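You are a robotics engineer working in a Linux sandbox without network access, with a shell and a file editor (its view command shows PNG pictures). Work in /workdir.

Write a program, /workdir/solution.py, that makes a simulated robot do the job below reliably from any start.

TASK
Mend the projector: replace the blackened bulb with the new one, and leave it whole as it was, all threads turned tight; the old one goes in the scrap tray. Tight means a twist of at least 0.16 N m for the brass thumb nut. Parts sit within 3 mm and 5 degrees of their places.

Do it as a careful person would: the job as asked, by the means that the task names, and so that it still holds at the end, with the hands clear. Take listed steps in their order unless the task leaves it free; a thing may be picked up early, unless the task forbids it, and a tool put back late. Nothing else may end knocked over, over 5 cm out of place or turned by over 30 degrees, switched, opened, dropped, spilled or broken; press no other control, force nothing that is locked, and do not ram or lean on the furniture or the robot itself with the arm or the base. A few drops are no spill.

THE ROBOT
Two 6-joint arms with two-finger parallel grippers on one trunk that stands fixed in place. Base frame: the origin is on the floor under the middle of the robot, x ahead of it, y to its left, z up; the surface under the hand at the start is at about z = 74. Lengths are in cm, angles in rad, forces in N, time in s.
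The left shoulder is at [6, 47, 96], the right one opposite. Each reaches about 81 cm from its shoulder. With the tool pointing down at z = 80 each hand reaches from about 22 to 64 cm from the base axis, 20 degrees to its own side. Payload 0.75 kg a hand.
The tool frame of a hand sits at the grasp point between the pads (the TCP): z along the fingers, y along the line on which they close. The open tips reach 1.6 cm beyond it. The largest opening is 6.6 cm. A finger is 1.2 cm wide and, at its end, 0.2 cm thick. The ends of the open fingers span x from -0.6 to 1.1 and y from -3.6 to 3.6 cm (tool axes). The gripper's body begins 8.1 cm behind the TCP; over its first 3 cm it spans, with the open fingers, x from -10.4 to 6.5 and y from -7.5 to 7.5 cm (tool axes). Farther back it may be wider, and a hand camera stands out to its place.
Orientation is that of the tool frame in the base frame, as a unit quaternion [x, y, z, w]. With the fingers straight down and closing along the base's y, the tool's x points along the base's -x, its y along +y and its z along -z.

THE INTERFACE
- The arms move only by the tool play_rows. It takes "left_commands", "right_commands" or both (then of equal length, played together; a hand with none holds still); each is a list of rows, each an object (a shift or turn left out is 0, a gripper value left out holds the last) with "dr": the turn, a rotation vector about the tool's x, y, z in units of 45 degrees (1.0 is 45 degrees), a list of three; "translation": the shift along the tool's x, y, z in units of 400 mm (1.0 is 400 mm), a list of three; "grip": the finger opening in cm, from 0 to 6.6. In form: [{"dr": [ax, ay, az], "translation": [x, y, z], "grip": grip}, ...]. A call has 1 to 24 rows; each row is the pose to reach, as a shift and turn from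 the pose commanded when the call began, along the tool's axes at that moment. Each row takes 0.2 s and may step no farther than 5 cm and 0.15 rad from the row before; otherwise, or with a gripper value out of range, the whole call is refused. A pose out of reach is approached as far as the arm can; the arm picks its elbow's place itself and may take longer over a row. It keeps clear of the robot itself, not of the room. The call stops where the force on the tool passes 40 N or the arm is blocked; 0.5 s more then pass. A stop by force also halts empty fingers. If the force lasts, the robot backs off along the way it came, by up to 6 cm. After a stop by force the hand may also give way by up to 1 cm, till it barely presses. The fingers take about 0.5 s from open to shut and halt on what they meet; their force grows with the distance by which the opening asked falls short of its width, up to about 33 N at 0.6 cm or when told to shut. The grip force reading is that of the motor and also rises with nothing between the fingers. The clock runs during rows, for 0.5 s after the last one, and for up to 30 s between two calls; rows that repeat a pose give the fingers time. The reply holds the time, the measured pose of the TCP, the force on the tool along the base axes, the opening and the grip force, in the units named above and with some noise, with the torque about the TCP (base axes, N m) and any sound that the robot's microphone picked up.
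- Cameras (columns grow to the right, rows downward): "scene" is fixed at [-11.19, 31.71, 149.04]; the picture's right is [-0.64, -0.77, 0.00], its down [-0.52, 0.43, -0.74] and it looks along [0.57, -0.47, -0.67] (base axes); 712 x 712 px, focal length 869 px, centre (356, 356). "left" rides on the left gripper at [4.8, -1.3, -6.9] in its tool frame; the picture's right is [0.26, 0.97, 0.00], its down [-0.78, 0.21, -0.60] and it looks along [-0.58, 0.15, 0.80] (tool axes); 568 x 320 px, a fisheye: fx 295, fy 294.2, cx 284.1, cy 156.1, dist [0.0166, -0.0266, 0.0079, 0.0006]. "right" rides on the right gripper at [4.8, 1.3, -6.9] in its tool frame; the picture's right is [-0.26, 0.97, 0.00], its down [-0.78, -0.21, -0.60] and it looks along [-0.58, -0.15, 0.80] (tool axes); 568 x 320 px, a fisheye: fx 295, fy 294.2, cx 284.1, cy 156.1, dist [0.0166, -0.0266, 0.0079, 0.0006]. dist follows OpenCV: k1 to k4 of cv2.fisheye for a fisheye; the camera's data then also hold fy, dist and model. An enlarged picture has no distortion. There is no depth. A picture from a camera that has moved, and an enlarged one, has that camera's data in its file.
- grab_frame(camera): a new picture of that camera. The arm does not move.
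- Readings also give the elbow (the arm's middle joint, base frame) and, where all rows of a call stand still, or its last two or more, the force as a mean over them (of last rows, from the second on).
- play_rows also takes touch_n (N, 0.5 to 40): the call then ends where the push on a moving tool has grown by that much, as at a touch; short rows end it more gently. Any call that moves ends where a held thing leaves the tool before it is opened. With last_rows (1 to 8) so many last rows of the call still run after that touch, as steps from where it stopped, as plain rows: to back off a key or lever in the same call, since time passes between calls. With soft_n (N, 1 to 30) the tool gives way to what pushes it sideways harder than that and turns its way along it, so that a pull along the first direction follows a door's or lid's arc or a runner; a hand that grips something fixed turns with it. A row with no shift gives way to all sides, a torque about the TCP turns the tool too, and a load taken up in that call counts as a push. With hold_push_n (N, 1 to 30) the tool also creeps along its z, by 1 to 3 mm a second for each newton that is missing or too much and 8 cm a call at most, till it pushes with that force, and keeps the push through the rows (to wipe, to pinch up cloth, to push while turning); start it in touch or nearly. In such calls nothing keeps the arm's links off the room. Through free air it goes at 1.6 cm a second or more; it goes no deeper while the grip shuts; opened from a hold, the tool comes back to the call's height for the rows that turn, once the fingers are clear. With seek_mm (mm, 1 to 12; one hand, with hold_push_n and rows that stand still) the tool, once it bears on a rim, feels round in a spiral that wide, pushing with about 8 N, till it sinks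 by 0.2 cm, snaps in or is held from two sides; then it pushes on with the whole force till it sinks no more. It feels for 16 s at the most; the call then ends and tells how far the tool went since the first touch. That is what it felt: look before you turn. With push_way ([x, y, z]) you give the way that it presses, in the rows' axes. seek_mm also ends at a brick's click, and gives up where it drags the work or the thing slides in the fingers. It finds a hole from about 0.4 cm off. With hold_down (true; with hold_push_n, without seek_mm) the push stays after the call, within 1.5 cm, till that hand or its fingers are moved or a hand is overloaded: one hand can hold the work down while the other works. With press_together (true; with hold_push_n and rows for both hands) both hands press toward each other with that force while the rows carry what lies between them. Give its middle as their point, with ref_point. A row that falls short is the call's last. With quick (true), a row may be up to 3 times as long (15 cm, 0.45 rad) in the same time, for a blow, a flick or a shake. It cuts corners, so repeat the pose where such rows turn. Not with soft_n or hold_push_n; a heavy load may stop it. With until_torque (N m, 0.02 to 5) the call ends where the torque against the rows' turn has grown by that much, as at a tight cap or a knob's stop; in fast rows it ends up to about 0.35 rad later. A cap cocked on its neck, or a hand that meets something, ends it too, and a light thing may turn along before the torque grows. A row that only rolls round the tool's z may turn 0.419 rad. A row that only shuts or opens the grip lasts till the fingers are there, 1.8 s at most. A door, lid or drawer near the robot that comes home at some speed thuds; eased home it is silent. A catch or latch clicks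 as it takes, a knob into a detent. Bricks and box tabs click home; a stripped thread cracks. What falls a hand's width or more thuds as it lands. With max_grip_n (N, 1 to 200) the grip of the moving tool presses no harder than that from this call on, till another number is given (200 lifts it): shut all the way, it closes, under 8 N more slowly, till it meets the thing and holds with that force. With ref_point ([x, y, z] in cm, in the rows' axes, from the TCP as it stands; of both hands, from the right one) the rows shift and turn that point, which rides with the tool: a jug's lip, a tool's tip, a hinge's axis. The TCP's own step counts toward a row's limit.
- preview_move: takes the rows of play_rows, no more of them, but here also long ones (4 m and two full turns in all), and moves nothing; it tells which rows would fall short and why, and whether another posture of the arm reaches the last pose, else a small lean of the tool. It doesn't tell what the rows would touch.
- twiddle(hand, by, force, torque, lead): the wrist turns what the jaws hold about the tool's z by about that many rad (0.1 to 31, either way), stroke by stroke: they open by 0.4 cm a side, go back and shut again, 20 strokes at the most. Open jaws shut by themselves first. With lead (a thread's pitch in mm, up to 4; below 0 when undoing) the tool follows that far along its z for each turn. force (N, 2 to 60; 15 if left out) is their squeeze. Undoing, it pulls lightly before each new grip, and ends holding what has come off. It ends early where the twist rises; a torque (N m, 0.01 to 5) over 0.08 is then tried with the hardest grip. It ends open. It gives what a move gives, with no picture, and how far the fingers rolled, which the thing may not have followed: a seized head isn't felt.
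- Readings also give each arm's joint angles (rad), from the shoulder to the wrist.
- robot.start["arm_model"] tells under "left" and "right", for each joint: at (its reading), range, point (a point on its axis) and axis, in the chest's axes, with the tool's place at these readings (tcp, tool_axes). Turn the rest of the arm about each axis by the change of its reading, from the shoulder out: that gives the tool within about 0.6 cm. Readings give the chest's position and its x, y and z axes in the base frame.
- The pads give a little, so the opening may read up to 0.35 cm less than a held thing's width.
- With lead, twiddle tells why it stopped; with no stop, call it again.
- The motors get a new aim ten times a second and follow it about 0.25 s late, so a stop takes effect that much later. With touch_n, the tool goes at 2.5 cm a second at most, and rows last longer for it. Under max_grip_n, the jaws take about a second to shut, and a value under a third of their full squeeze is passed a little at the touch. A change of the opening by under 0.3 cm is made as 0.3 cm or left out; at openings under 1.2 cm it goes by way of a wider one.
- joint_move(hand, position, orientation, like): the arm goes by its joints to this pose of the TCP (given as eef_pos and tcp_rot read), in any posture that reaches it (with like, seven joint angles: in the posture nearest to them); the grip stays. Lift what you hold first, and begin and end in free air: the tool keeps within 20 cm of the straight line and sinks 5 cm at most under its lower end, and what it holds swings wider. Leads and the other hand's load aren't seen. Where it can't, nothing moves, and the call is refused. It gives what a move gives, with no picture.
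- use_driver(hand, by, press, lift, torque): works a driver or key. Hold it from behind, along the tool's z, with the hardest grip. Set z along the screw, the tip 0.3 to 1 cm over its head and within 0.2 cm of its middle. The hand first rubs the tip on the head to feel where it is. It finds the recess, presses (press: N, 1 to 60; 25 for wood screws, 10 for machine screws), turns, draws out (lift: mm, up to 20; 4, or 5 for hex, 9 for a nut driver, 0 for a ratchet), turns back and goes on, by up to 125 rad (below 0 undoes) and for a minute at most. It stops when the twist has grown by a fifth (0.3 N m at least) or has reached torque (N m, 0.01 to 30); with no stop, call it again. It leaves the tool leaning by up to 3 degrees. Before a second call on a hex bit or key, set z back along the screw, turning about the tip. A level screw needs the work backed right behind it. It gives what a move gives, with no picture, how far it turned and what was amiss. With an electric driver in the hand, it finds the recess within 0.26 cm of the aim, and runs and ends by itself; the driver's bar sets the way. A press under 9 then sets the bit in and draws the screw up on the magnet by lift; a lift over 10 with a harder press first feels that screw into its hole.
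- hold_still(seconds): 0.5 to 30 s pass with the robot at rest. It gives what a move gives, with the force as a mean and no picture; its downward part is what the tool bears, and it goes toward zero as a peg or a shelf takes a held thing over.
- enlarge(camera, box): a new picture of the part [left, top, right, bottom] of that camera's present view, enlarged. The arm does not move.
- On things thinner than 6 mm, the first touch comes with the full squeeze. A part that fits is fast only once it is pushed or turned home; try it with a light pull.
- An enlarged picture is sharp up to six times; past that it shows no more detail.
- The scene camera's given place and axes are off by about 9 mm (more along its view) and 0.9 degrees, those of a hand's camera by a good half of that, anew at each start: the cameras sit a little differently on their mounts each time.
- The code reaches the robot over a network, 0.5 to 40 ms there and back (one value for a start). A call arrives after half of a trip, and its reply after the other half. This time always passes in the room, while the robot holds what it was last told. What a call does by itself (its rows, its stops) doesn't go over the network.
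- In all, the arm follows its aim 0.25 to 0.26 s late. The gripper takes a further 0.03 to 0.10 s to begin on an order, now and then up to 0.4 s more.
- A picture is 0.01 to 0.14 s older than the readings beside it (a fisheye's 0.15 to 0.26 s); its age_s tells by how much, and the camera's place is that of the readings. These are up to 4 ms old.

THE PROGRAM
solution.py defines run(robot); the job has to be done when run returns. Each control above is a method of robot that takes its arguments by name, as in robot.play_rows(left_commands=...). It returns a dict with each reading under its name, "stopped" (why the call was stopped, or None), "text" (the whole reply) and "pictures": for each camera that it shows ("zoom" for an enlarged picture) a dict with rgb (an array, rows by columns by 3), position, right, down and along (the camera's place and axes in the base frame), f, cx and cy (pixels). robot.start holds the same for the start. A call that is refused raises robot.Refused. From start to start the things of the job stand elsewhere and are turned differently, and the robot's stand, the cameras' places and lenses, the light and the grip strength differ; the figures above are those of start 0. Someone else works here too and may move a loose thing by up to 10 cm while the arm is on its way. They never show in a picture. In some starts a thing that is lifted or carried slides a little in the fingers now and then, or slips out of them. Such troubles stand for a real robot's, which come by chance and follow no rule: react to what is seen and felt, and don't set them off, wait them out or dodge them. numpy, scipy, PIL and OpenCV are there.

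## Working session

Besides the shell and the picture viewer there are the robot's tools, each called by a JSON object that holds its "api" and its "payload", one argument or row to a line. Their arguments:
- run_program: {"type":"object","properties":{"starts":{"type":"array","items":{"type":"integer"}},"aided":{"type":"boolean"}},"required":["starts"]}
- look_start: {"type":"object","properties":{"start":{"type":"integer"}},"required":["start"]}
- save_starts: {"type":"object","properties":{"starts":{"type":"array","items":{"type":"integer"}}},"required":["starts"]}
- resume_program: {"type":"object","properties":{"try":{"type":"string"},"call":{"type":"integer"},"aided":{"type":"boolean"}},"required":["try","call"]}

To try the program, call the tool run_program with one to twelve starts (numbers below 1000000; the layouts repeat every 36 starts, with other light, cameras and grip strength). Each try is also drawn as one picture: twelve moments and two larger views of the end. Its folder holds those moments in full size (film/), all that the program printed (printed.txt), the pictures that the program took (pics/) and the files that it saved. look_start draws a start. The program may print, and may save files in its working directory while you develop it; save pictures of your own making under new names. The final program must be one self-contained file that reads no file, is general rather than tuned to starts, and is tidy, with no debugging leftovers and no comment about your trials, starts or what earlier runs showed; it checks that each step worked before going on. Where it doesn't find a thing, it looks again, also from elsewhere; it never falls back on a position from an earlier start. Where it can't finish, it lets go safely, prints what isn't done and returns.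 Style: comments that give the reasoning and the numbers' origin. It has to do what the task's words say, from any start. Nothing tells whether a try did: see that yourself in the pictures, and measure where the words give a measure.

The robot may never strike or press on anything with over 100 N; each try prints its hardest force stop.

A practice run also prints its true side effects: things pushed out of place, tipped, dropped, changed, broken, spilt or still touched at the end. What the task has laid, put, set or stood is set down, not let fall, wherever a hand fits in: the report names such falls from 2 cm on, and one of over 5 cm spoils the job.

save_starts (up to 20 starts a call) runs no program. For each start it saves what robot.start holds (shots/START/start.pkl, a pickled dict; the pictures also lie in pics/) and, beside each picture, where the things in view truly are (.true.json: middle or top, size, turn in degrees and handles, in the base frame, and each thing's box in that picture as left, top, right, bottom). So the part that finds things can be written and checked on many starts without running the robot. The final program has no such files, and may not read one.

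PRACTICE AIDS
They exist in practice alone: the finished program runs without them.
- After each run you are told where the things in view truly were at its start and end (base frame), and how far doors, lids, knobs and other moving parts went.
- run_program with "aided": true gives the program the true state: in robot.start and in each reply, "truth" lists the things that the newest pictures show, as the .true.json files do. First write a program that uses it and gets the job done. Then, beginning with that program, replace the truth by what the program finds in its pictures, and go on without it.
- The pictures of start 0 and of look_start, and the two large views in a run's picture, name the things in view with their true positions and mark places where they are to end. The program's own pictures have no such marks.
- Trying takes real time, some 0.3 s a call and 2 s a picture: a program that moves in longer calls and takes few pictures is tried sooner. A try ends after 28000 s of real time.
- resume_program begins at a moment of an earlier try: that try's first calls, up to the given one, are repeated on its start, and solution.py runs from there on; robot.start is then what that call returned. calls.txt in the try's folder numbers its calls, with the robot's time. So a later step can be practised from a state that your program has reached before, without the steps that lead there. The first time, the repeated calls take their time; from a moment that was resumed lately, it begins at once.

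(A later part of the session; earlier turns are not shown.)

```bash
cd /workdir && cat src/a_geo.py
```

```text
"""Changes the bulb of a slide projector.

Steps: unscrew the thumb nut; set nut, cover and heat glass aside; pull the blackened bulb while
the other hand holds the projector down, and lay it in the tray; stand the new bulb in the socket
and press it till it clicks; put glass and cover back; turn the nut tight.

The joints' readings are off by degrees, so each arm is first calibrated against the cover's
louvres, and each thing is located by the hand's own camera just before the hand acts on it.
All poses are 4 x 4 matrices in cm. The world frame has its origin on the floor under the
projector's stud, y toward the lens and z up, as the projector stood at the beginning.
The things' dimensions were measured in calibrated pictures of them.
"""

import itertools

import cv2
import numpy as np
from scipy.optimize import least_squares
from scipy.spatial.transform import Rotation

DEG = np.pi / 180
EX, EY, EZ = np.eye(3)


class Trouble(Exception):
    """A step did not work."""


# ------------------------------------------------------------------ geometry

def pose(rot=None, pos=(0, 0, 0)):
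    T = np.eye(4)
    if rot is not None:
        T[:3, :3] = rot
    T[:3, 3] = pos
    return T


def shift(x=0.0, y=0.0, z=0.0):
    return pose(None, (x, y, z))


def turn(vec):
    return cv2.Rodrigues(np.asarray(vec, float))[0]


def yawed(angle, pos=(0, 0, 0)):
    return pose(turn(EZ * angle), pos)


def inv(T):
    return pose(T[:3, :3].T, -T[:3, :3].T @ T[:3, 3])


def rotvec(R):
    return Rotation.from_matrix(R).as_rotvec()


def unit(v):
    v = np.asarray(v, float)
    return v / (np.linalg.norm(v, axis=-1, keepdims=True) + 1e-12)


def apply(T, points):
    return np.asarray(points, float) @ T[:3, :3].T + T[:3, 3]


def nearest_rotation(M):
    u, _, vt = np.linalg.svd(M)
    return u @ vt


def nudge(T, x):
    """T turned by x[:3] about its own origin and shifted by x[3:], in the outer axes."""
    return pose(turn(x[:3]) @ T[:3, :3], T[:3, 3] + x[3:])


def between(A, B):
    """The nudge that takes A to B."""
    return np.r_[rotvec(B[:3, :3] @ A[:3, :3].T), B[:3, 3] - A[:3, 3]]


def angle_between(u, v):
    return np.arccos(np.clip(unit(u) @ unit(v), -1, 1))


def angle_about(axis, u, v):
    """The turn about an axis that takes u toward v."""
    return np.arctan2(np.linalg.det([axis, u, v]), u @ v - (u @ axis) * (v @ axis))


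def heading(v):
    return np.arctan2(v[1], v[0])


def tool_down(yaw=0.0, lean=0.0):
    """Fingers down; the camera looks toward the compass angle yaw. A positive lean swings
    the wrist that way too, so that the camera, which then is on top, looks more steeply down."""
    return turn(EZ * yaw) @ np.diag([-1.0, 1.0, -1.0]) @ turn(EY * lean)


def box(x0, x1, y0, y1, z0, z1):
    return shift((x0 + x1) / 2, (y0 + y1) / 2, (z0 + z1) / 2), ((x1 - x0) / 2, (y1 - y0) / 2, (z1 - z0) / 2), False


def cylinder(radius, z0, z1, y=0.0):
    return shift(0, y, (z0 + z1) / 2), (radius, radius, (z1 - z0) / 2), True


def placed(T, parts):
    return [(T @ at, half, is_round) for at, half, is_round in parts]


def fill(part, step):
    """Points on the faces of a box or cylinder, about step cm apart."""
    at, half, is_round = part
    grid = np.stack(np.meshgrid(*(np.linspace(-1, 1, int(2 * h / step) + 2) for h in half)), -1).reshape(-1, 3)
    grid = grid[np.abs(grid).max(1) > 0.99]
    if is_round:
        grid[:, :2] = unit(grid[:, :2]) * np.abs(grid[:, :2]).max(1, keepdims=True)
    return apply(at, grid * half)


class Solids:
    """Boxes and cylinders, for distances and lines of sight."""

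    def __init__(self, parts):
        inverses = np.array([inv(at) for at, _, _ in parts])
        self.rot, self.pos = inverses[:, :3, :3].reshape(-1, 3).T, inverses[:, :3, 3].ravel()
        self.half = np.array([half for _, half, _ in parts], float)
        self.round = np.array([is_round for _, _, is_round in parts])

    def distance(self, points):
        """From each point to the nearest solid; negative inside."""
        x, y, z = np.abs(points @ self.rot + self.pos).reshape(len(points), -1, 3).transpose(2, 0, 1)
        x, y = np.where(self.round, np.hypot(x, y), x) - self.half[:, 0], np.where(self.round, -1e3, y - self.half[:, 1])
        z = z - self.half[:, 2]
        outside = np.sqrt(np.maximum(x, 0) ** 2 + np.maximum(y, 0) ** 2 + np.maximum(z, 0) ** 2)
        return (outside + np.minimum(np.maximum(np.maximum(x, y), z), 0)).min(1)

    def hide(self, points, eye):
        """Which points have a solid between them and the eye."""
        if len(points) == 0:
            return np.zeros(0, bool)
        steps = np.minimum(np.geomspace(0.4, 18, 26), np.linalg.norm(eye - points, axis=1, keepdims=True))
        rays = points[:, None] + unit(eye - points)[:, None] * steps[..., None]
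        return (self.distance(rays.reshape(-1, 3)).reshape(len(points), -1) < -0.08).any(1)


# ------------------------------------------------------------------ pictures

class View:
    """One picture with its lens model; T is the camera's pose (x right, y down, z along)."""

    def __init__(self, pic):
        self.f = np.array([pic["f"], pic.get("fy", pic["f"])], float)
        self.c = np.array([pic["cx"], pic["cy"]], float) - 0.5
        self.k = np.array(pic["dist"], float) if pic.get("model") == "fisheye" else None
        axes = np.column_stack([pic["right"], pic["down"], pic["along"]])
        self.T = pose(nearest_rotation(axes), pic["position"])
        self.mask = np.zeros(pic["rgb"].shape[:2], bool)
        # Enlarged pictures show the models' own faults too, so their pixels count for less.
        self.scale = max(1.0, self.f[0] / 300) ** 0.6
        # Logarithms make an edge as strong in shadow as in light; 12 keeps the grain of black down.
        self.log = cv2.GaussianBlur(np.log(np.asarray(pic["rgb"], np.float32) + 12), (0, 0), 0.8 * self.scale)

    def _bend(self, t):
        t2 = np.minimum(t * t, 2.0)
        return 1 + t2 * (self.k[0] + t2 * (self.k[1] + t2 * (self.k[2] + t2 * self.k[3])))

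    def project(self, points, T=None):
        T = self.T if T is None else T
        Q = (np.asarray(points, float) - T[:3, 3]) @ T[:3, :3]
        if self.k is None:
            return Q[..., :2] / np.maximum(Q[..., 2:], 1e-2) * self.f + self.c
        r = np.sqrt(Q[..., :1] ** 2 + Q[..., 1:2] ** 2) + 1e-9
        t = np.arctan2(r, Q[..., 2:])
        return Q[..., :2] * (t * self._bend(t) / r) * self.f + self.c

    def shows(self, uv):
        h, w = self.mask.shape
        u, v = uv[..., 0], uv[..., 1]
        inside = (u > 3) & (u < w - 4) & (v > 3) & (v < h - 4)
        return inside & ~self.mask[np.clip(v + 0.5, 0, h - 1).astype(int), np.clip(u + 0.5, 0, w - 1).astype(int)]

    def colour(self, uv, how=cv2.INTER_LINEAR):
        """The logarithms of red, green and blue at a table of pixels."""
        uv = np.clip(uv, -1e4, 1e4).astype(np.float32)
        return cv2.remap(self.log, uv[..., 0], uv[..., 1], how, borderMode=cv2.BORDER_REPLICATE)


# An edge model is a table of samples: point, tangent, a way across the edge, and a tint. The tint
# weighs the three colours so that their sum rises along that way; ANY stands for any change at all.
LIGHT = np.array([1, 1, 1]) / 3
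WARM = np.array([0.7, 0, -0.7])
GREEN = np.array([-0.6, 1, -0.4])
RED = np.array([0.8, -1, 0.2])
ANY = np.zeros(3)


def samples(points, tangents, ways, tint):
    return np.hstack(np.broadcast_arrays(points, tangents, ways, tint)).astype(float)


def line(a, b, step, way, tint, trim=0.15):
    a, b = np.array(a, float), np.array(b, float)
    length = np.linalg.norm(b - a) - 2 * trim
    n = max(1, int(length / step))
    t = trim + (np.arange(n) + 0.5) / n * length
    return samples(a + t[:, None] * unit(b - a), unit(b - a), way, tint)


def circle(radius, z, tint, step=0.3, axial=0.0):
    """A circle about the z axis; the tint rises outward, and along z by axial."""
    a = np.linspace(0, 2 * np.pi, max(12, int(2 * np.pi * radius / step)), endpoint=False)
    out = np.stack([np.cos(a), np.sin(a), 0 * a], 1)
    return samples(out * radius + EZ * z, out[:, [1, 0, 2]] * [-1, 1, 0], out + EZ * axial, tint)


def facing(edges, eye):
    """Which samples on a cylinder about the z axis lie on its side toward the eye."""
    return ((eye - edges[:, :3])[:, :2] * edges[:, :2]).sum(1) > 0


def flanks(radius, z0, z1, eye, tint, step=0.3):
    """The two straight outlines of a cylinder about the z axis; the tint rises outward."""
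    if np.hypot(*eye[:2]) < 1.1 * radius:
        return np.zeros((0, 12))
    angles = heading(eye) + np.array([-1, 1]) * np.arccos(radius / np.hypot(*eye[:2]))
    outs = np.stack([np.cos(angles), np.sin(angles), np.zeros(2)], 1)
    return np.vstack([line(out * radius + EZ * z0, out * radius + EZ * z1, step, out, tint, 0.08) for out in outs])


def rim(radius, z, side, eye, tint, step=0.3):
    """The part of a cylinder's upper (side 1) or lower (-1) rim that is its outline."""
    edges = circle(radius, z, tint, step, side)
    return edges[facing(edges, eye) != (side * (eye[2] - z) > 0)]


def cylinder_outline(radius, z0, z1, eye, tint, step=0.3):
    return np.vstack([rim(radius, z1, 1, eye, tint, step), rim(radius, z0, -1, eye, tint, step),
                      flanks(radius, z0, z1, eye, tint, step)])


def box_outline(x0, x1, y0, y1, z0, z1, eye, tint, step, bevel=0.0, trim=0.3):
    """The outline of a box seen from above: the top's edge, which may be rounded, at its far
    sides and the foot's at its near sides. The tint rises outward."""
    corners = np.array([(x0, y0, 0), (x1, y0, 0), (x1, y1, 0), (x0, y1, 0)], float)
    parts = []
    for a, b, out in zip(corners, np.roll(corners, -1, 0), (-EY, EX, EY, -EX)):
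        if (eye - a) @ out > 0:
            parts.append(line(a + EZ * z0, b + EZ * z0, step, out - EZ, tint, trim))
            continue
        centre = EZ * z1 - bevel * (out + EZ)
        sight = eye - a - centre
        normal = unit(out * sight[2] - EZ * (sight @ out))
        parts.append(line(a + centre + bevel * normal, b + centre + bevel * normal, step, normal, tint, trim))
    return np.vstack(parts)


def moved(T, edges):
    R = T[:3, :3].T
    return np.hstack([apply(T, edges[:, :3]), edges[:, 3:6] @ R, edges[:, 6:9] @ R, edges[:, 9:]])


def contrast(view, edges, eye, moves, gap):
    """For each of the shifts, how well the tinted edges show in the picture, from -1 to 1. The
    colours are compared gap cm to either side, so a match holds within about that distance."""
    edges = edges[edges[:, 9:].any(1)]
    if len(edges) == 0:
        return np.zeros(len(moves))
    across = unit(np.cross(edges[:, 3:6], eye[:3, 3] - edges[:, :3]))
    across *= np.sign((across * edges[:, 6:9]).sum(1, keepdims=True)) * gap
    # Seen at a slant, a level gap looks narrower.
    across *= np.clip(np.abs((unit(across) * unit(edges[:, 6:9])).sum(1, keepdims=True)), 0.6, 1)
    high, low = (view.project(edges[:, :3] + s * across + moves[:, None], eye) for s in (1, -1))
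    rise = ((view.colour(high) - view.colour(low)) * edges[:, 9:]).sum(2)
    return (np.tanh(rise / 0.15) * (view.shows(high) & view.shows(low))).mean(1)


def find_edges(view, edges, eye, reach):
    """Looks across each sample, up to reach pixels either way, for the picture's edge.
    Gives the edge points, the search directions, which were found and which were in view."""
    P = edges[:, :3]
    u = view.project(P, eye)
    t = unit(view.project(P + 0.02 * edges[:, 3:6], eye) - u)
    n = np.stack([-t[:, 1], t[:, 0]], 1)
    n *= np.where(((view.project(P + 0.02 * edges[:, 6:9], eye) - u) * n).sum(1, keepdims=True) < 0, -1, 1)
    n, t = n * view.scale, t * view.scale
    k = np.arange(-reach - 1, reach + 1.01, 0.5)
    across = u[:, None] + k[None, :, None] * n[:, None]
    values = sum(view.colour(across + s * t[:, None], cv2.INTER_CUBIC) for s in (-1.2, 0, 1.2)) / 3
    slope, k = values[:, 2:] - values[:, :-2], k[1:-1]
    tint = edges[:, None, 9:]
    S = np.where(tint.any(2), (slope * tint).sum(2), np.sqrt((slope ** 2).mean(2)))
    peak = (S[:, 1:-1] >= S[:, 2:]) & (S[:, 1:-1] > S[:, :-2])
    score = np.where(peak, np.minimum(S[:, 1:-1], 0.25) * np.exp(-0.6 * (k[1:-1] / reach) ** 2), 0)
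    i, j = np.arange(len(P)), score.argmax(1) + 1
    a, b, c = S[i, j - 1], S[i, j], S[i, j + 1]
    offset = k[j] + 0.25 * (a - c) / np.minimum(a - 2 * b + c, -1e-9)
    shown = view.shows(u)
    # The cameras' grain gives slopes of up to about 0.02 a pixel.
    return u + offset[:, None] * n, n / view.scale ** 2, shown & (score.max(1) > 0) & (b > 0.025), shown


class Fit:
    """A fitted pose T, the count of samples that lie on an edge and that were in view, and
    what the pictures alone say about a nudge of T: a mean and its covariance."""

    def __init__(self, T, good=0, shown=0, mean=np.zeros(6), cov=np.eye(6) * 1e3):
        self.T, self.good, self.shown, self.mean, self.cov = T, good, shown, mean, cov
        self.share = good / max(shown, 1)


def fit_pose(sights, start, sigma, reaches, tolerance=0.9):
    """Fits one pose to the edges in pictures. sights(T) lists (view, edges, eye_of): the samples
    to use near T, and a function that gives the camera's pose in their frame. The prior is start
    with the spread sigma of a nudge; each round looks as far for edges as the next of the reaches."""
    prior = np.diag(np.asarray(sigma, float) ** -2)
    T = start
    for reach in reaches:
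        found, shown = [], 0
        for view, edges, eye_of in sights(T):
            if len(edges):
                m, n, ok, seen = find_edges(view, edges, eye_of(T), reach)
                found.append((view, edges[ok, :3], m[ok], n[ok], eye_of))
                shown += int(seen.sum())
        if sum(len(f[1]) for f in found) < 8:
            return Fit(start, 0, shown)

        def misses(X):
            return np.concatenate([((v.project(P, eye_of(X)) - m) * n).sum(1) for v, P, m, n, eye_of in found])

        for step in range(5):
            r = misses(T)
            J = np.stack([misses(nudge(T, e * 1e-4)) - r for e in np.eye(6)], 1) / 1e-4
            spread = max(0.5 * tolerance, reach * 0.45 * 0.75 ** step)
            w = 1 / (1 + (r / spread) ** 2) ** 2 / max(spread, tolerance) ** 2
            H, g = (J * w[:, None]).T @ J, (J * w[:, None]).T @ r
            x = -np.linalg.solve(H + prior, g + prior @ between(start, T))
            T = nudge(T, x)
    cov = np.linalg.inv(H + np.diag([4.0] * 3 + [0.01] * 3))
    return Fit(T, int((np.abs(misses(T)) < tolerance).sum()), shown, -cov @ (g + H @ x), cov)
```

```bash
cd /workdir && cat src/b_arm.py
```

```text
# ------------------------------------------------------------------ the arms

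JOINTS = [0, 1, 3, 4, 5, 6]  # the third of the seven readings is a fixed joint
# Friction lets a joint rest this far (rad) either side of its aim; the shoulder's band lies
# off centre because of gravity. These are first guesses, relearnt at every move in free air.
PLAY = np.array([0.002, 0.011, 0.007, 0.003, 0.004, 0.004])
DROOP = np.array([0.0, -0.008, 0.002, 0.002, -0.002, 0.0])
STIFFNESS = np.array([43, 265, 227, 10.4, 37, 10.4]) * 100  # N cm/rad: torque reading against lag
STRAIGHT_ELBOW = 0.5  # the elbow reads 0.2 when straight; this keeps it bent by 17 degrees
STRAIGHT_WRIST = 0.3
WRIST = np.array([0, 0, -20.0])  # where the last three axes meet, in the tool frame
# The fingers' inner faces recede, so they grip with their tips, which span x from -0.07 to 0.93.
PAD = np.array([0.43, 0, 1.5])
OPEN = 6.6


def finger_edges(width):
    """The outline of both fingers in the tool frame, triangulated from pictures at several openings."""
    parts = []
    for s in (-1, 1):
        y = width / 2 - 0.009
        near, far = (0.928, s * y, 1.6), (-0.071, s * y, 1.59)
        parts += [line(near, far, 0.1, EZ, LIGHT, 0.1),
                  line(far, (-1.637, s * (y + 0.436), -2.91), 0.22, -EX, LIGHT),
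                  line((0.928, s * (y + 0.165), 1.6), (1.433, s * (y + 1.282), -0.9), 0.13, (1, s, 0.5), LIGHT, 0.1)]
    return np.vstack(parts)


def finger_points():
    """Points on the +y finger, from cross-sections: z, the span in x, and that in y from the tip's inner edge."""
    sections = np.array([(1.6, -0.07, 0.93, 0, 0.2), (-0.9, -0.95, 1.45, 0.25, 1.3), (-2.6, -1.55, 2.2, 0.3, 2.2),
                         (-4.0, -2.1, 3.1, 0.4, 3.4), (-7.5, -3.0, 3.1, 0.4, 4.2)])
    points = []
    for z in (1.6, 1.1, 0.6, 0, -0.9, -1.8, -2.6, -4, -5.2, -6.4, -7.5):
        x0, x1, y0, y1 = (np.interp(-z, -sections[:, 0], column) for column in sections[:, 1:].T)
        points += [(x, y, z) for x in np.linspace(x0, x1, 3) for y in (y0, y1)]
    return np.array(points)


FINGER = finger_points()
# Balls of 1.5 cm round the rail, the motor and the bracket that stands out to -x.
BODY = np.vstack([fill(part, 2.2) for part in (box(-2.2, 2.2, -5.4, 5.4, -9.1, -8.9), box(-2.2, 2.2, -1.5, 1.5, -15, -11.5),
                                               box(-9.4, -5, -1.2, 1.2, -12.9, -10.6))])


class Arm:
    """One arm, addressed by the true pose of its tool in the world frame.

    The joints' zeros are off by up to 6 degrees and the camera sits up to 1 cm off its given
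    place, so both are measured: the camera against its own fingers, the joints against the cover.
    """

    def __init__(self, link, side):
        self.link, self.side = link, side
        start = link.robot.start
        model = start["arm_model"][side]
        chest = np.array([0, 0, round(start["chest position"][2])])
        self.q0 = np.array(model["at"])[JOINTS]
        self.limits = np.array(model["range"])[JOINTS] + [0.1, -0.1]
        self.limits[2, 0], self.limits[4, 0] = STRAIGHT_ELBOW, STRAIGHT_WRIST
        self.points = np.array(model["point"])[JOINTS] + chest
        self.axes = unit(np.array(model["axis"])[JOINTS])
        self.tool0 = pose(nearest_rotation(np.array(model["tool_axes"]).T), np.array(model["tcp"]) + chest)
        # The tool's z is the last joint's axis; rounding in the model must not make a roll wobble.
        self.clockwise = np.sign(self.axes[5] @ self.tool0[:3, 2])  # the reading's way that tightens a nut
        self.axes[5], self.points[5] = self.tool0[:3, 2] * self.clockwise, self.tool0[:3, 3]
        self.lens = View(start["pictures"][side])
        self.mount = inv(self.tool0) @ self.lens.T  # the camera in the tool frame
        self.mount_prior = (self.mount, np.diag([0.01] * 3 + [0.6] * 3) ** 2)
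        self.faults = np.zeros(9)  # six joint zeros, and the sag of shoulder, elbow and wrist
        self.base = np.eye(4)  # the base frame in the world frame
        self.sightings = []
        self.read()
        self.aim = self.q.copy()  # the joints as last commanded
        self.band = np.stack([-PLAY, PLAY]) + DROOP  # aim minus reading at which a joint starts to move

    # Kinematics as the readings tell it.

    def chain(self, q):
        """The tool's pose, and the joints' axes and points, in the base frame."""
        M, axes, points = np.eye(4), [], []
        for axis, point, angle in zip(self.axes, self.points, q - self.q0):
            axes.append(M[:3, :3] @ axis)
            points.append(M[:3, :3] @ point + M[:3, 3])
            R = turn(axis * angle)
            M = M @ pose(R, point - R @ point)
        return M @ self.tool0, np.array(axes), np.array(points)

    def read(self):
        """The joints read in steps of 1.5 mrad; the finer tool position sharpens them."""
        r = self.link.reading
        q = np.array(r[self.side + "_joint angles"])[JOINTS]
        read = pose(Rotation.from_quat(r[self.side + "_tcp_rot"]).as_matrix(), r[self.side + "_eef_pos"])
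        T, axes, points = self.chain(q)
        w = np.array([1 / 0.001] * 3 + [1 / 0.012] * 3)
        J = np.vstack([axes.T, np.cross(axes, T[:3, 3] - points).T]) * w[:, None]
        self.q = q + np.linalg.solve(J.T @ J + np.eye(6) / 0.0006 ** 2, J.T @ (w * between(T, read)))
        self.width = r[self.side + "_gripper_width"]
        self.force = np.array(r[self.side + "_contact_force"])
        self.torque = np.array(r[self.side + "_wrist_torque"])

    # Kinematics as it truly is.

    def errors(self, q, faults=None):
        """True joint angles minus readings."""
        faults = self.faults if faults is None else faults
        # Gravity's moments on shoulder, elbow and wrist, as shares of those of a stretched arm.
        forearm = q[1] + q[2] - np.pi / 2
        hand = np.cos(forearm) * np.cos(q[4]) - np.sin(forearm) * np.sin(q[4]) * np.cos(q[3])
        wrist = np.cos(forearm) * np.cos(q[4]) * np.cos(q[3]) - np.sin(forearm) * np.sin(q[4])
        shoulder = 0.5 * (np.sin(q[1]) + np.cos(forearm)) + 0.1 * hand
        return faults[:6] + [0, faults[6] * shoulder, faults[7] * (np.cos(forearm) + 0.2 * hand), 0, faults[8] * wrist, 0]

    def true(self, q):
        return self.base @ self.chain(q + self.errors(q))[0]

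    @property
    def T(self):
        return self.true(self.q)

    @property
    def shoulder(self):
        return apply(self.base, self.points[1])

    def jacobian(self, q, point=(0, 0, 0)):
        """The turn of the tool and the shift of a point of it for each joint, in the world's axes."""
        T, axes, points = self.chain(q + self.errors(q))
        R = self.base[:3, :3]
        return np.vstack([R @ axes.T, R @ np.cross(axes, apply(T, point) - points).T])

    def solve(self, T, q):
        """The readings near q at which the tool truly is at T, or None."""
        q = q.copy()
        w = np.array([20.0] * 3 + [1.0] * 3)
        for _ in range(40):
            e = between(self.true(q), T) * w
            size = np.linalg.norm(e)
            if size < 2e-3:
                return q
            J = self.jacobian(q) * w[:, None]
            step = np.linalg.solve(J.T @ J + np.eye(6) * (0.01 + 0.3 * size), J.T @ e)
            q += step * min(1, 0.5 / (np.abs(step).max() + 1e-12))
            q[2] = max(q[2], 0.3)
        return None

    def posture(self, T):
        """The readings for T in closed form, with the elbow up and each joint clear of its limits, or None."""
        T = inv(self.base) @ T
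        shoulder, elbow, wrist = self.points[1], self.points[2], self.points[4]
        upper, fore, reach = elbow - shoulder, wrist - elbow, apply(T, WRIST) - shoulder
        a, b, c = np.linalg.norm([upper, fore, reach], axis=1)
        if not 20 < c < a + b:
            return None
        bend = np.arccos((c * c - a * a - b * b) / (2 * a * b))
        rise = np.arcsin(reach[2] / c) + np.arctan2(b * np.sin(bend), a + b * np.cos(bend))
        ahead = unit((wrist - shoulder) * [1, 1, 0])
        q = self.q0 + [angle_about(self.axes[0], ahead, reach), np.arctan2(upper[2], upper @ ahead) - rise,
                       bend - angle_between(upper, fore), 0, 0, 0]
        _, _, points = self.chain(q)
        q[4] = angle_between(points[4] - points[2], T[:3, 2])
        for joint, column in ((3, 2), (5, 0)):
            now, axes, _ = self.chain(q)
            q[joint] += angle_about(axes[joint], now[:3, column], T[:3, column])
        q = (q - self.errors(q) + np.pi) % (2 * np.pi) - np.pi
        return q if self.slack(q) > 0 else None

    def slack(self, q):
        """How far the joints are from their limits."""
        return min((q - self.limits[:, 0]).min(), (self.limits[:, 1] - q).min())

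    def balls(self, q, width):
        """Centres and radii of balls that cover the arm and the hand, and the tool's pose."""
        T, _, points = self.chain(q + self.errors(q))
        T, points = self.base @ T, apply(self.base, points)
        finger = FINGER + (0, width / 2, 0)
        hand = apply(T, np.vstack([finger, finger * (1, -1, 1), BODY, self.mount[:3, 3] + (0.5, 0, -0.8), WRIST * 0.85]))
        links = np.vstack([np.linspace(points[1], points[2], 7), np.linspace(points[2], points[4], 9)])
        radii = np.r_[np.zeros(2 * len(finger)), np.full(len(BODY), 1.5), 2.2, 3.8, np.full(len(links), 4.2)]
        return np.vstack([hand, links]), radii, T

    # Calibration.

    def measure_mount(self):
        """Places the camera in the tool frame from the fingers' outlines at two openings."""
        pictures = []
        for opening in (3.5, OPEN):
            self.grip(opening)
            pictures.append((View(self.link.call("grab_frame", camera=self.side)["pictures"][self.side]), finger_edges(self.width)))
        # A coarse search comes first: 1 cm on the mount is 30 pixels at the fingertips.
        grid = np.arange(-1.2, 1.21, 0.08)
        moves = np.array(list(itertools.product(grid, grid, np.arange(-1.2, 1.21, 0.3)))) @ self.mount[:3, :3].T
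        score = sum(contrast(view, edges[::2], self.mount, -moves, 0.09) for view, edges in pictures)
        sigma = np.array([0.6 * DEG] * 3 + [0.8] * 3)
        fit = fit_pose(lambda _: [(view, edges, lambda X: X) for view, edges in pictures],
                       shift(*moves[score.argmax()]) @ self.mount, sigma, (6, 4, 2.5, 2), 0.7)
        if fit.share < 0.55:
            return False
        information = np.linalg.inv(fit.cov + np.diag([0.15 * DEG] * 3 + [0.01] * 3) ** 2)
        self.mount = fit.T
        self.mount_prior = (fit.T, np.linalg.inv(information + np.diag(sigma ** -2)))
        return True

    def learn(self, camera, base):
        """Refits the arm's faults to the camera poses fitted so far; base is a guess of the base frame."""
        # Backlash, which the model leaves out, moves the camera by about 0.2 degrees and 0.8 mm.
        cov = camera.cov + np.diag([0.2 * DEG] * 3 + [0.08] * 3) ** 2
        self.sightings.append((self.q.copy(), camera, np.linalg.cholesky(np.linalg.inv(cov)).T))
        mount0, mount_cov = self.mount_prior
        mount_root = np.linalg.cholesky(np.linalg.inv(mount_cov)).T
        spread = np.r_[np.array([1.5, 2, 2, 4, 3, 4]) * DEG, 0.02, 0.02, 0.01, np.array([0.4, 0.4, 4]) * DEG, 3, 3, 0.7]

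        def unpack(x):
            return x[:9], pose(turn(x[9:12]), x[12:15]) @ base, nudge(mount0, x[15:])

        def misses(x):
            faults, frame, mount = unpack(x)
            r = [root @ (between(fit.T, frame @ self.chain(q + self.errors(q, faults))[0] @ mount) - fit.mean)
                 for q, fit, root in self.sightings]
            return np.concatenate(r + [x[:15] / spread, mount_root @ x[15:]])

        D = self.base @ inv(base)
        x = np.r_[self.faults, rotvec(D[:3, :3]), D[:3, 3], between(mount0, self.mount)]
        scale = np.r_[spread, [0.01] * 3, [0.3] * 3]
        for loss in ("linear", "soft_l1"):
            x = least_squares(misses, x, loss=loss, f_scale=2.0, x_scale=scale, max_nfev=5).x
        self.faults, self.base, self.mount = unpack(x)

    # Pictures.

    def look(self):
        """A picture with the camera's true pose, the fingers masked."""
        view = View(self.link.call("grab_frame", camera=self.side)["pictures"][self.side])
        view.T, view.mask = self.T @ self.mount, self.finger_mask()
        return view

    def finger_mask(self):
        mask = np.zeros(self.lens.mask.shape, np.uint8)
        for s in (-1, 1):
            uv = self.lens.project((FINGER[FINGER[:, 2] > -6.5] + (0, self.width / 2, 0)) * (1, s, 1), self.mount)
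            # A fisheye bends straight edges, so the finger is drawn slice by slice.
            for first in range(0, len(uv) - 6, 6):
                cv2.fillConvexPoly(mask, cv2.convexHull(np.clip(uv[first:first + 12], -3000, 3000).astype(np.int32)), 1)
        return cv2.dilate(mask, np.ones((7, 7), np.uint8)) > 0

    # Motion.

    def play(self, aims, grip=None, **options):
        """Sends joint aims as rows, adding rows where a step would pass the limits of 5 cm and
        0.15 rad (0.419 for a plain roll). Gives the reason of a stop, or None."""
        steps, last = [], self.aim
        for aim in aims:
            d = between(self.chain(last)[0], self.chain(aim)[0])
            most = 0.4 if np.abs(aim - last)[:5].max() < 1e-9 else 0.14
            n = int(max(np.linalg.norm(d[:3]) / most, np.linalg.norm(d[3:]) / 4.6)) + 1
            steps += [last + (aim - last) * (i + 1) / n for i in range(n)]
            last = aim
        for batch in np.array_split(np.array(steps), (len(steps) + 23) // 24):
            origin = inv(self.chain(self.aim)[0])
            rows = [{"translation": (D[:3, 3] / 40).tolist(), "dr": (rotvec(D[:3, :3]) / (np.pi / 4)).tolist()}
                    for D in (origin @ self.chain(aim)[0] for aim in batch)]
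            if grip is not None:
                rows[0]["grip"] = float(grip)
            stopped = self.link.call("play_rows", **{self.side + "_commands": rows}, **options)["stopped"]
            # After a stop the robot takes its measured pose as the new aim.
            self.aim = self.q.copy() if stopped else batch[-1].copy()
            if stopped:
                return stopped
        return None

    def follow(self, postures, free=True, **options):
        """Drives the readings through the postures, each aim leading by the joint's friction band.
        In free air, the lead that is left at the end tells where the band really lies."""
        middle, half = self.band.mean(0), 0.5 * (self.band[1] - self.band[0])
        # A joint left at the edge of its band creeps on, so those that are to rest are eased off.
        lead = np.clip(self.aim - self.q, middle - 0.5 * half, middle + 0.5 * half)
        way, last, aims = np.zeros(6), self.q.copy(), []
        for q in postures:
            moves = np.abs(q - last) > 0.0006
            way, last = np.where(moves, np.sign(q - last), way), np.where(moves, q, last)
            lead = np.where(way == 0, lead, middle + way * half)
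            aims.append(q + lead)
        stopped = self.play(aims, **options)
        if stopped and "until_torque" not in options:
            raise Trouble(f"the {self.side} arm was {stopped}")
        if free:
            for j in np.flatnonzero(way):
                lag, edge, s = self.aim[j] - self.q[j], int(way[j] > 0), way[j]
                self.band[1 - edge, j] = lag - s * np.clip(s * (lag - self.band[1 - edge, j]), 0.8 * PLAY[j], 3 * PLAY[j])
                self.band[edge, j] = lag
            # A band far off its usual place means that the aim is not where it is thought to be.
            off = self.band.mean(0) - DROOP
            off -= np.clip(off, -0.012, 0.012)
            self.band, self.aim = self.band - off, self.aim - off
        return stopped

    def move(self, T, speed=5.0, free=True, **options):
        """Goes along a straight line to T, easing in and out, at about speed cm/s."""
        q, T0 = self.q, self.T
        d = between(T0, T)
        n = int(max(np.linalg.norm(d[3:]) / (0.2 * speed), np.linalg.norm(d[:3]) / 0.06)) + 1
        n += 2 * (n > 1)
        postures = []
        for t in np.arange(1, n + 1) / n:
            q = self.solve(nudge(T0, d * (0.4 * t + 0.6 * t * t * (3 - 2 * t))), q)
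            if q is None or self.slack(q) < -0.085:
                raise Trouble(f"the {self.side} arm cannot reach {np.round(T[:3, 3], 1)}")
            postures.append(q)
        self.follow(postures, free, **options)

    def settle(self, T, point=PAD, across=0.05, tries=5):
        """Brings a point of the tool to its place at T in small steps. The big joints stick and
        slip by about 3 mrad, so the wrist takes up what is left, at the cost of a slight tilt."""
        scale = np.array([0.7 * DEG] * 3 + [across, across, 0.15])
        for _ in range(tries):
            e = np.r_[between(self.T, T)[:3], apply(T, point) - apply(self.T, point)] / scale
            if max(np.linalg.norm(e[:3]), np.hypot(*e[3:5]), abs(e[5])) < 1:
                return
            J, options = self.jacobian(self.q, point) / scale[:, None], []
            for moving in itertools.product((0, 1), repeat=3):
                A = J * (moving + (1, 1, 1))
                step = np.linalg.solve(A.T @ A + np.eye(6) / 0.03 ** 2, A.T @ e)
                options.append((np.sum((J @ step - e) ** 2) + 0.2 * sum(moving), step))
            step = min(options, key=lambda option: option[0])[1]
            self.follow([self.q + 0.5 * step, self.q + step])

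    def lower(self, T, clear):
        """Goes straight down to T, in steps of 3 mm over the last clear cm, and stops at a touch.
        Gives the height above T that it got to."""
        height = self.T[2, 3] - T[2, 3]
        if height > clear + 0.2:
            height = clear
            self.move(shift(0, 0, height) @ T, 3.0, False)
        # Friction shifts the force reading by several newtons, but stays the same on the way down.
        unloaded = self.force[2]
        for height in np.linspace(height, 0, max(1, int(np.ceil(height / 0.3))) + 1)[1:]:
            self.move(shift(0, 0, height) @ T, 1.0, False)
            if self.force[2] > max(unloaded, 1.5) + 4.5 or self.T[2, 3] - T[2, 3] > height + 0.45:
                break
        return self.T[2, 3] - T[2, 3]

    def push(self, force, point=PAD):
        """Makes a point of the tool push upward with about that force (N; below 0 downward). Each joint's
        aim leads by its share of the load, so that the soft arm does not push sideways as well."""
        lead = self.jacobian(self.q, point)[5] * force / STIFFNESS
        half = 0.5 * (self.band[1] - self.band[0])
        aim = self.q + self.band.mean(0) + lead + np.clip(lead, -half, half)
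        stopped = self.play([self.aim + (aim - self.aim) * t for t in (0.33, 0.67, 1, 1)])
        if stopped:
            raise Trouble(f"the {self.side} arm was {stopped}")

    def roll(self, reading):
        """Turns only the last joint, to the given reading."""
        self.play([np.r_[self.aim[:5], reading]])

    def spin(self, reading, step=0.135, **options):
        """Turns the last joint to the given reading while the wrist keeps the pads' middle,
        which lies off that joint's axis, in its place."""
        q, place, postures = self.q.copy(), apply(self.T, PAD), []
        for angle in np.linspace(q[5], reading, int(abs(reading - q[5]) / step) + 2)[1:]:
            q = np.r_[q[:5], angle]
            q[3:5] += np.linalg.solve(self.jacobian(q, PAD)[3:5, 3:5], (place - apply(self.true(q), PAD))[:2])
            postures.append(q)
        return self.follow(postures, False, **options)

    def grip(self, width, force=None):
        """Sets the opening, or shuts with at most force N. Gives the opening reached."""
        options = {} if force is None else {"max_grip_n": float(force)}
        if self.link.call("play_rows", **{self.side + "_commands": [{"grip": float(width)}] * 2}, **options)["stopped"]:
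            self.aim = self.q.copy()
        return self.width


class Link:
    """Passes calls to the robot, keeps the arms' readings fresh and collects what is heard."""

    def __init__(self, robot):
        self.robot, self.reading, self.arms, self.heard = robot, robot.start, [], ""

    def call(self, name, **arguments):
        try:
            reply = getattr(self.robot, name)(**arguments)
        except self.robot.Refused as refusal:
            raise Trouble(f"{name} was refused: {refusal}")
        self.heard += "".join(text for text in reply["text"].splitlines() if text.startswith("heard"))
        if "left_joint angles" in reply:
            self.reading = reply
            for arm in self.arms:
                arm.read()
        return reply
```

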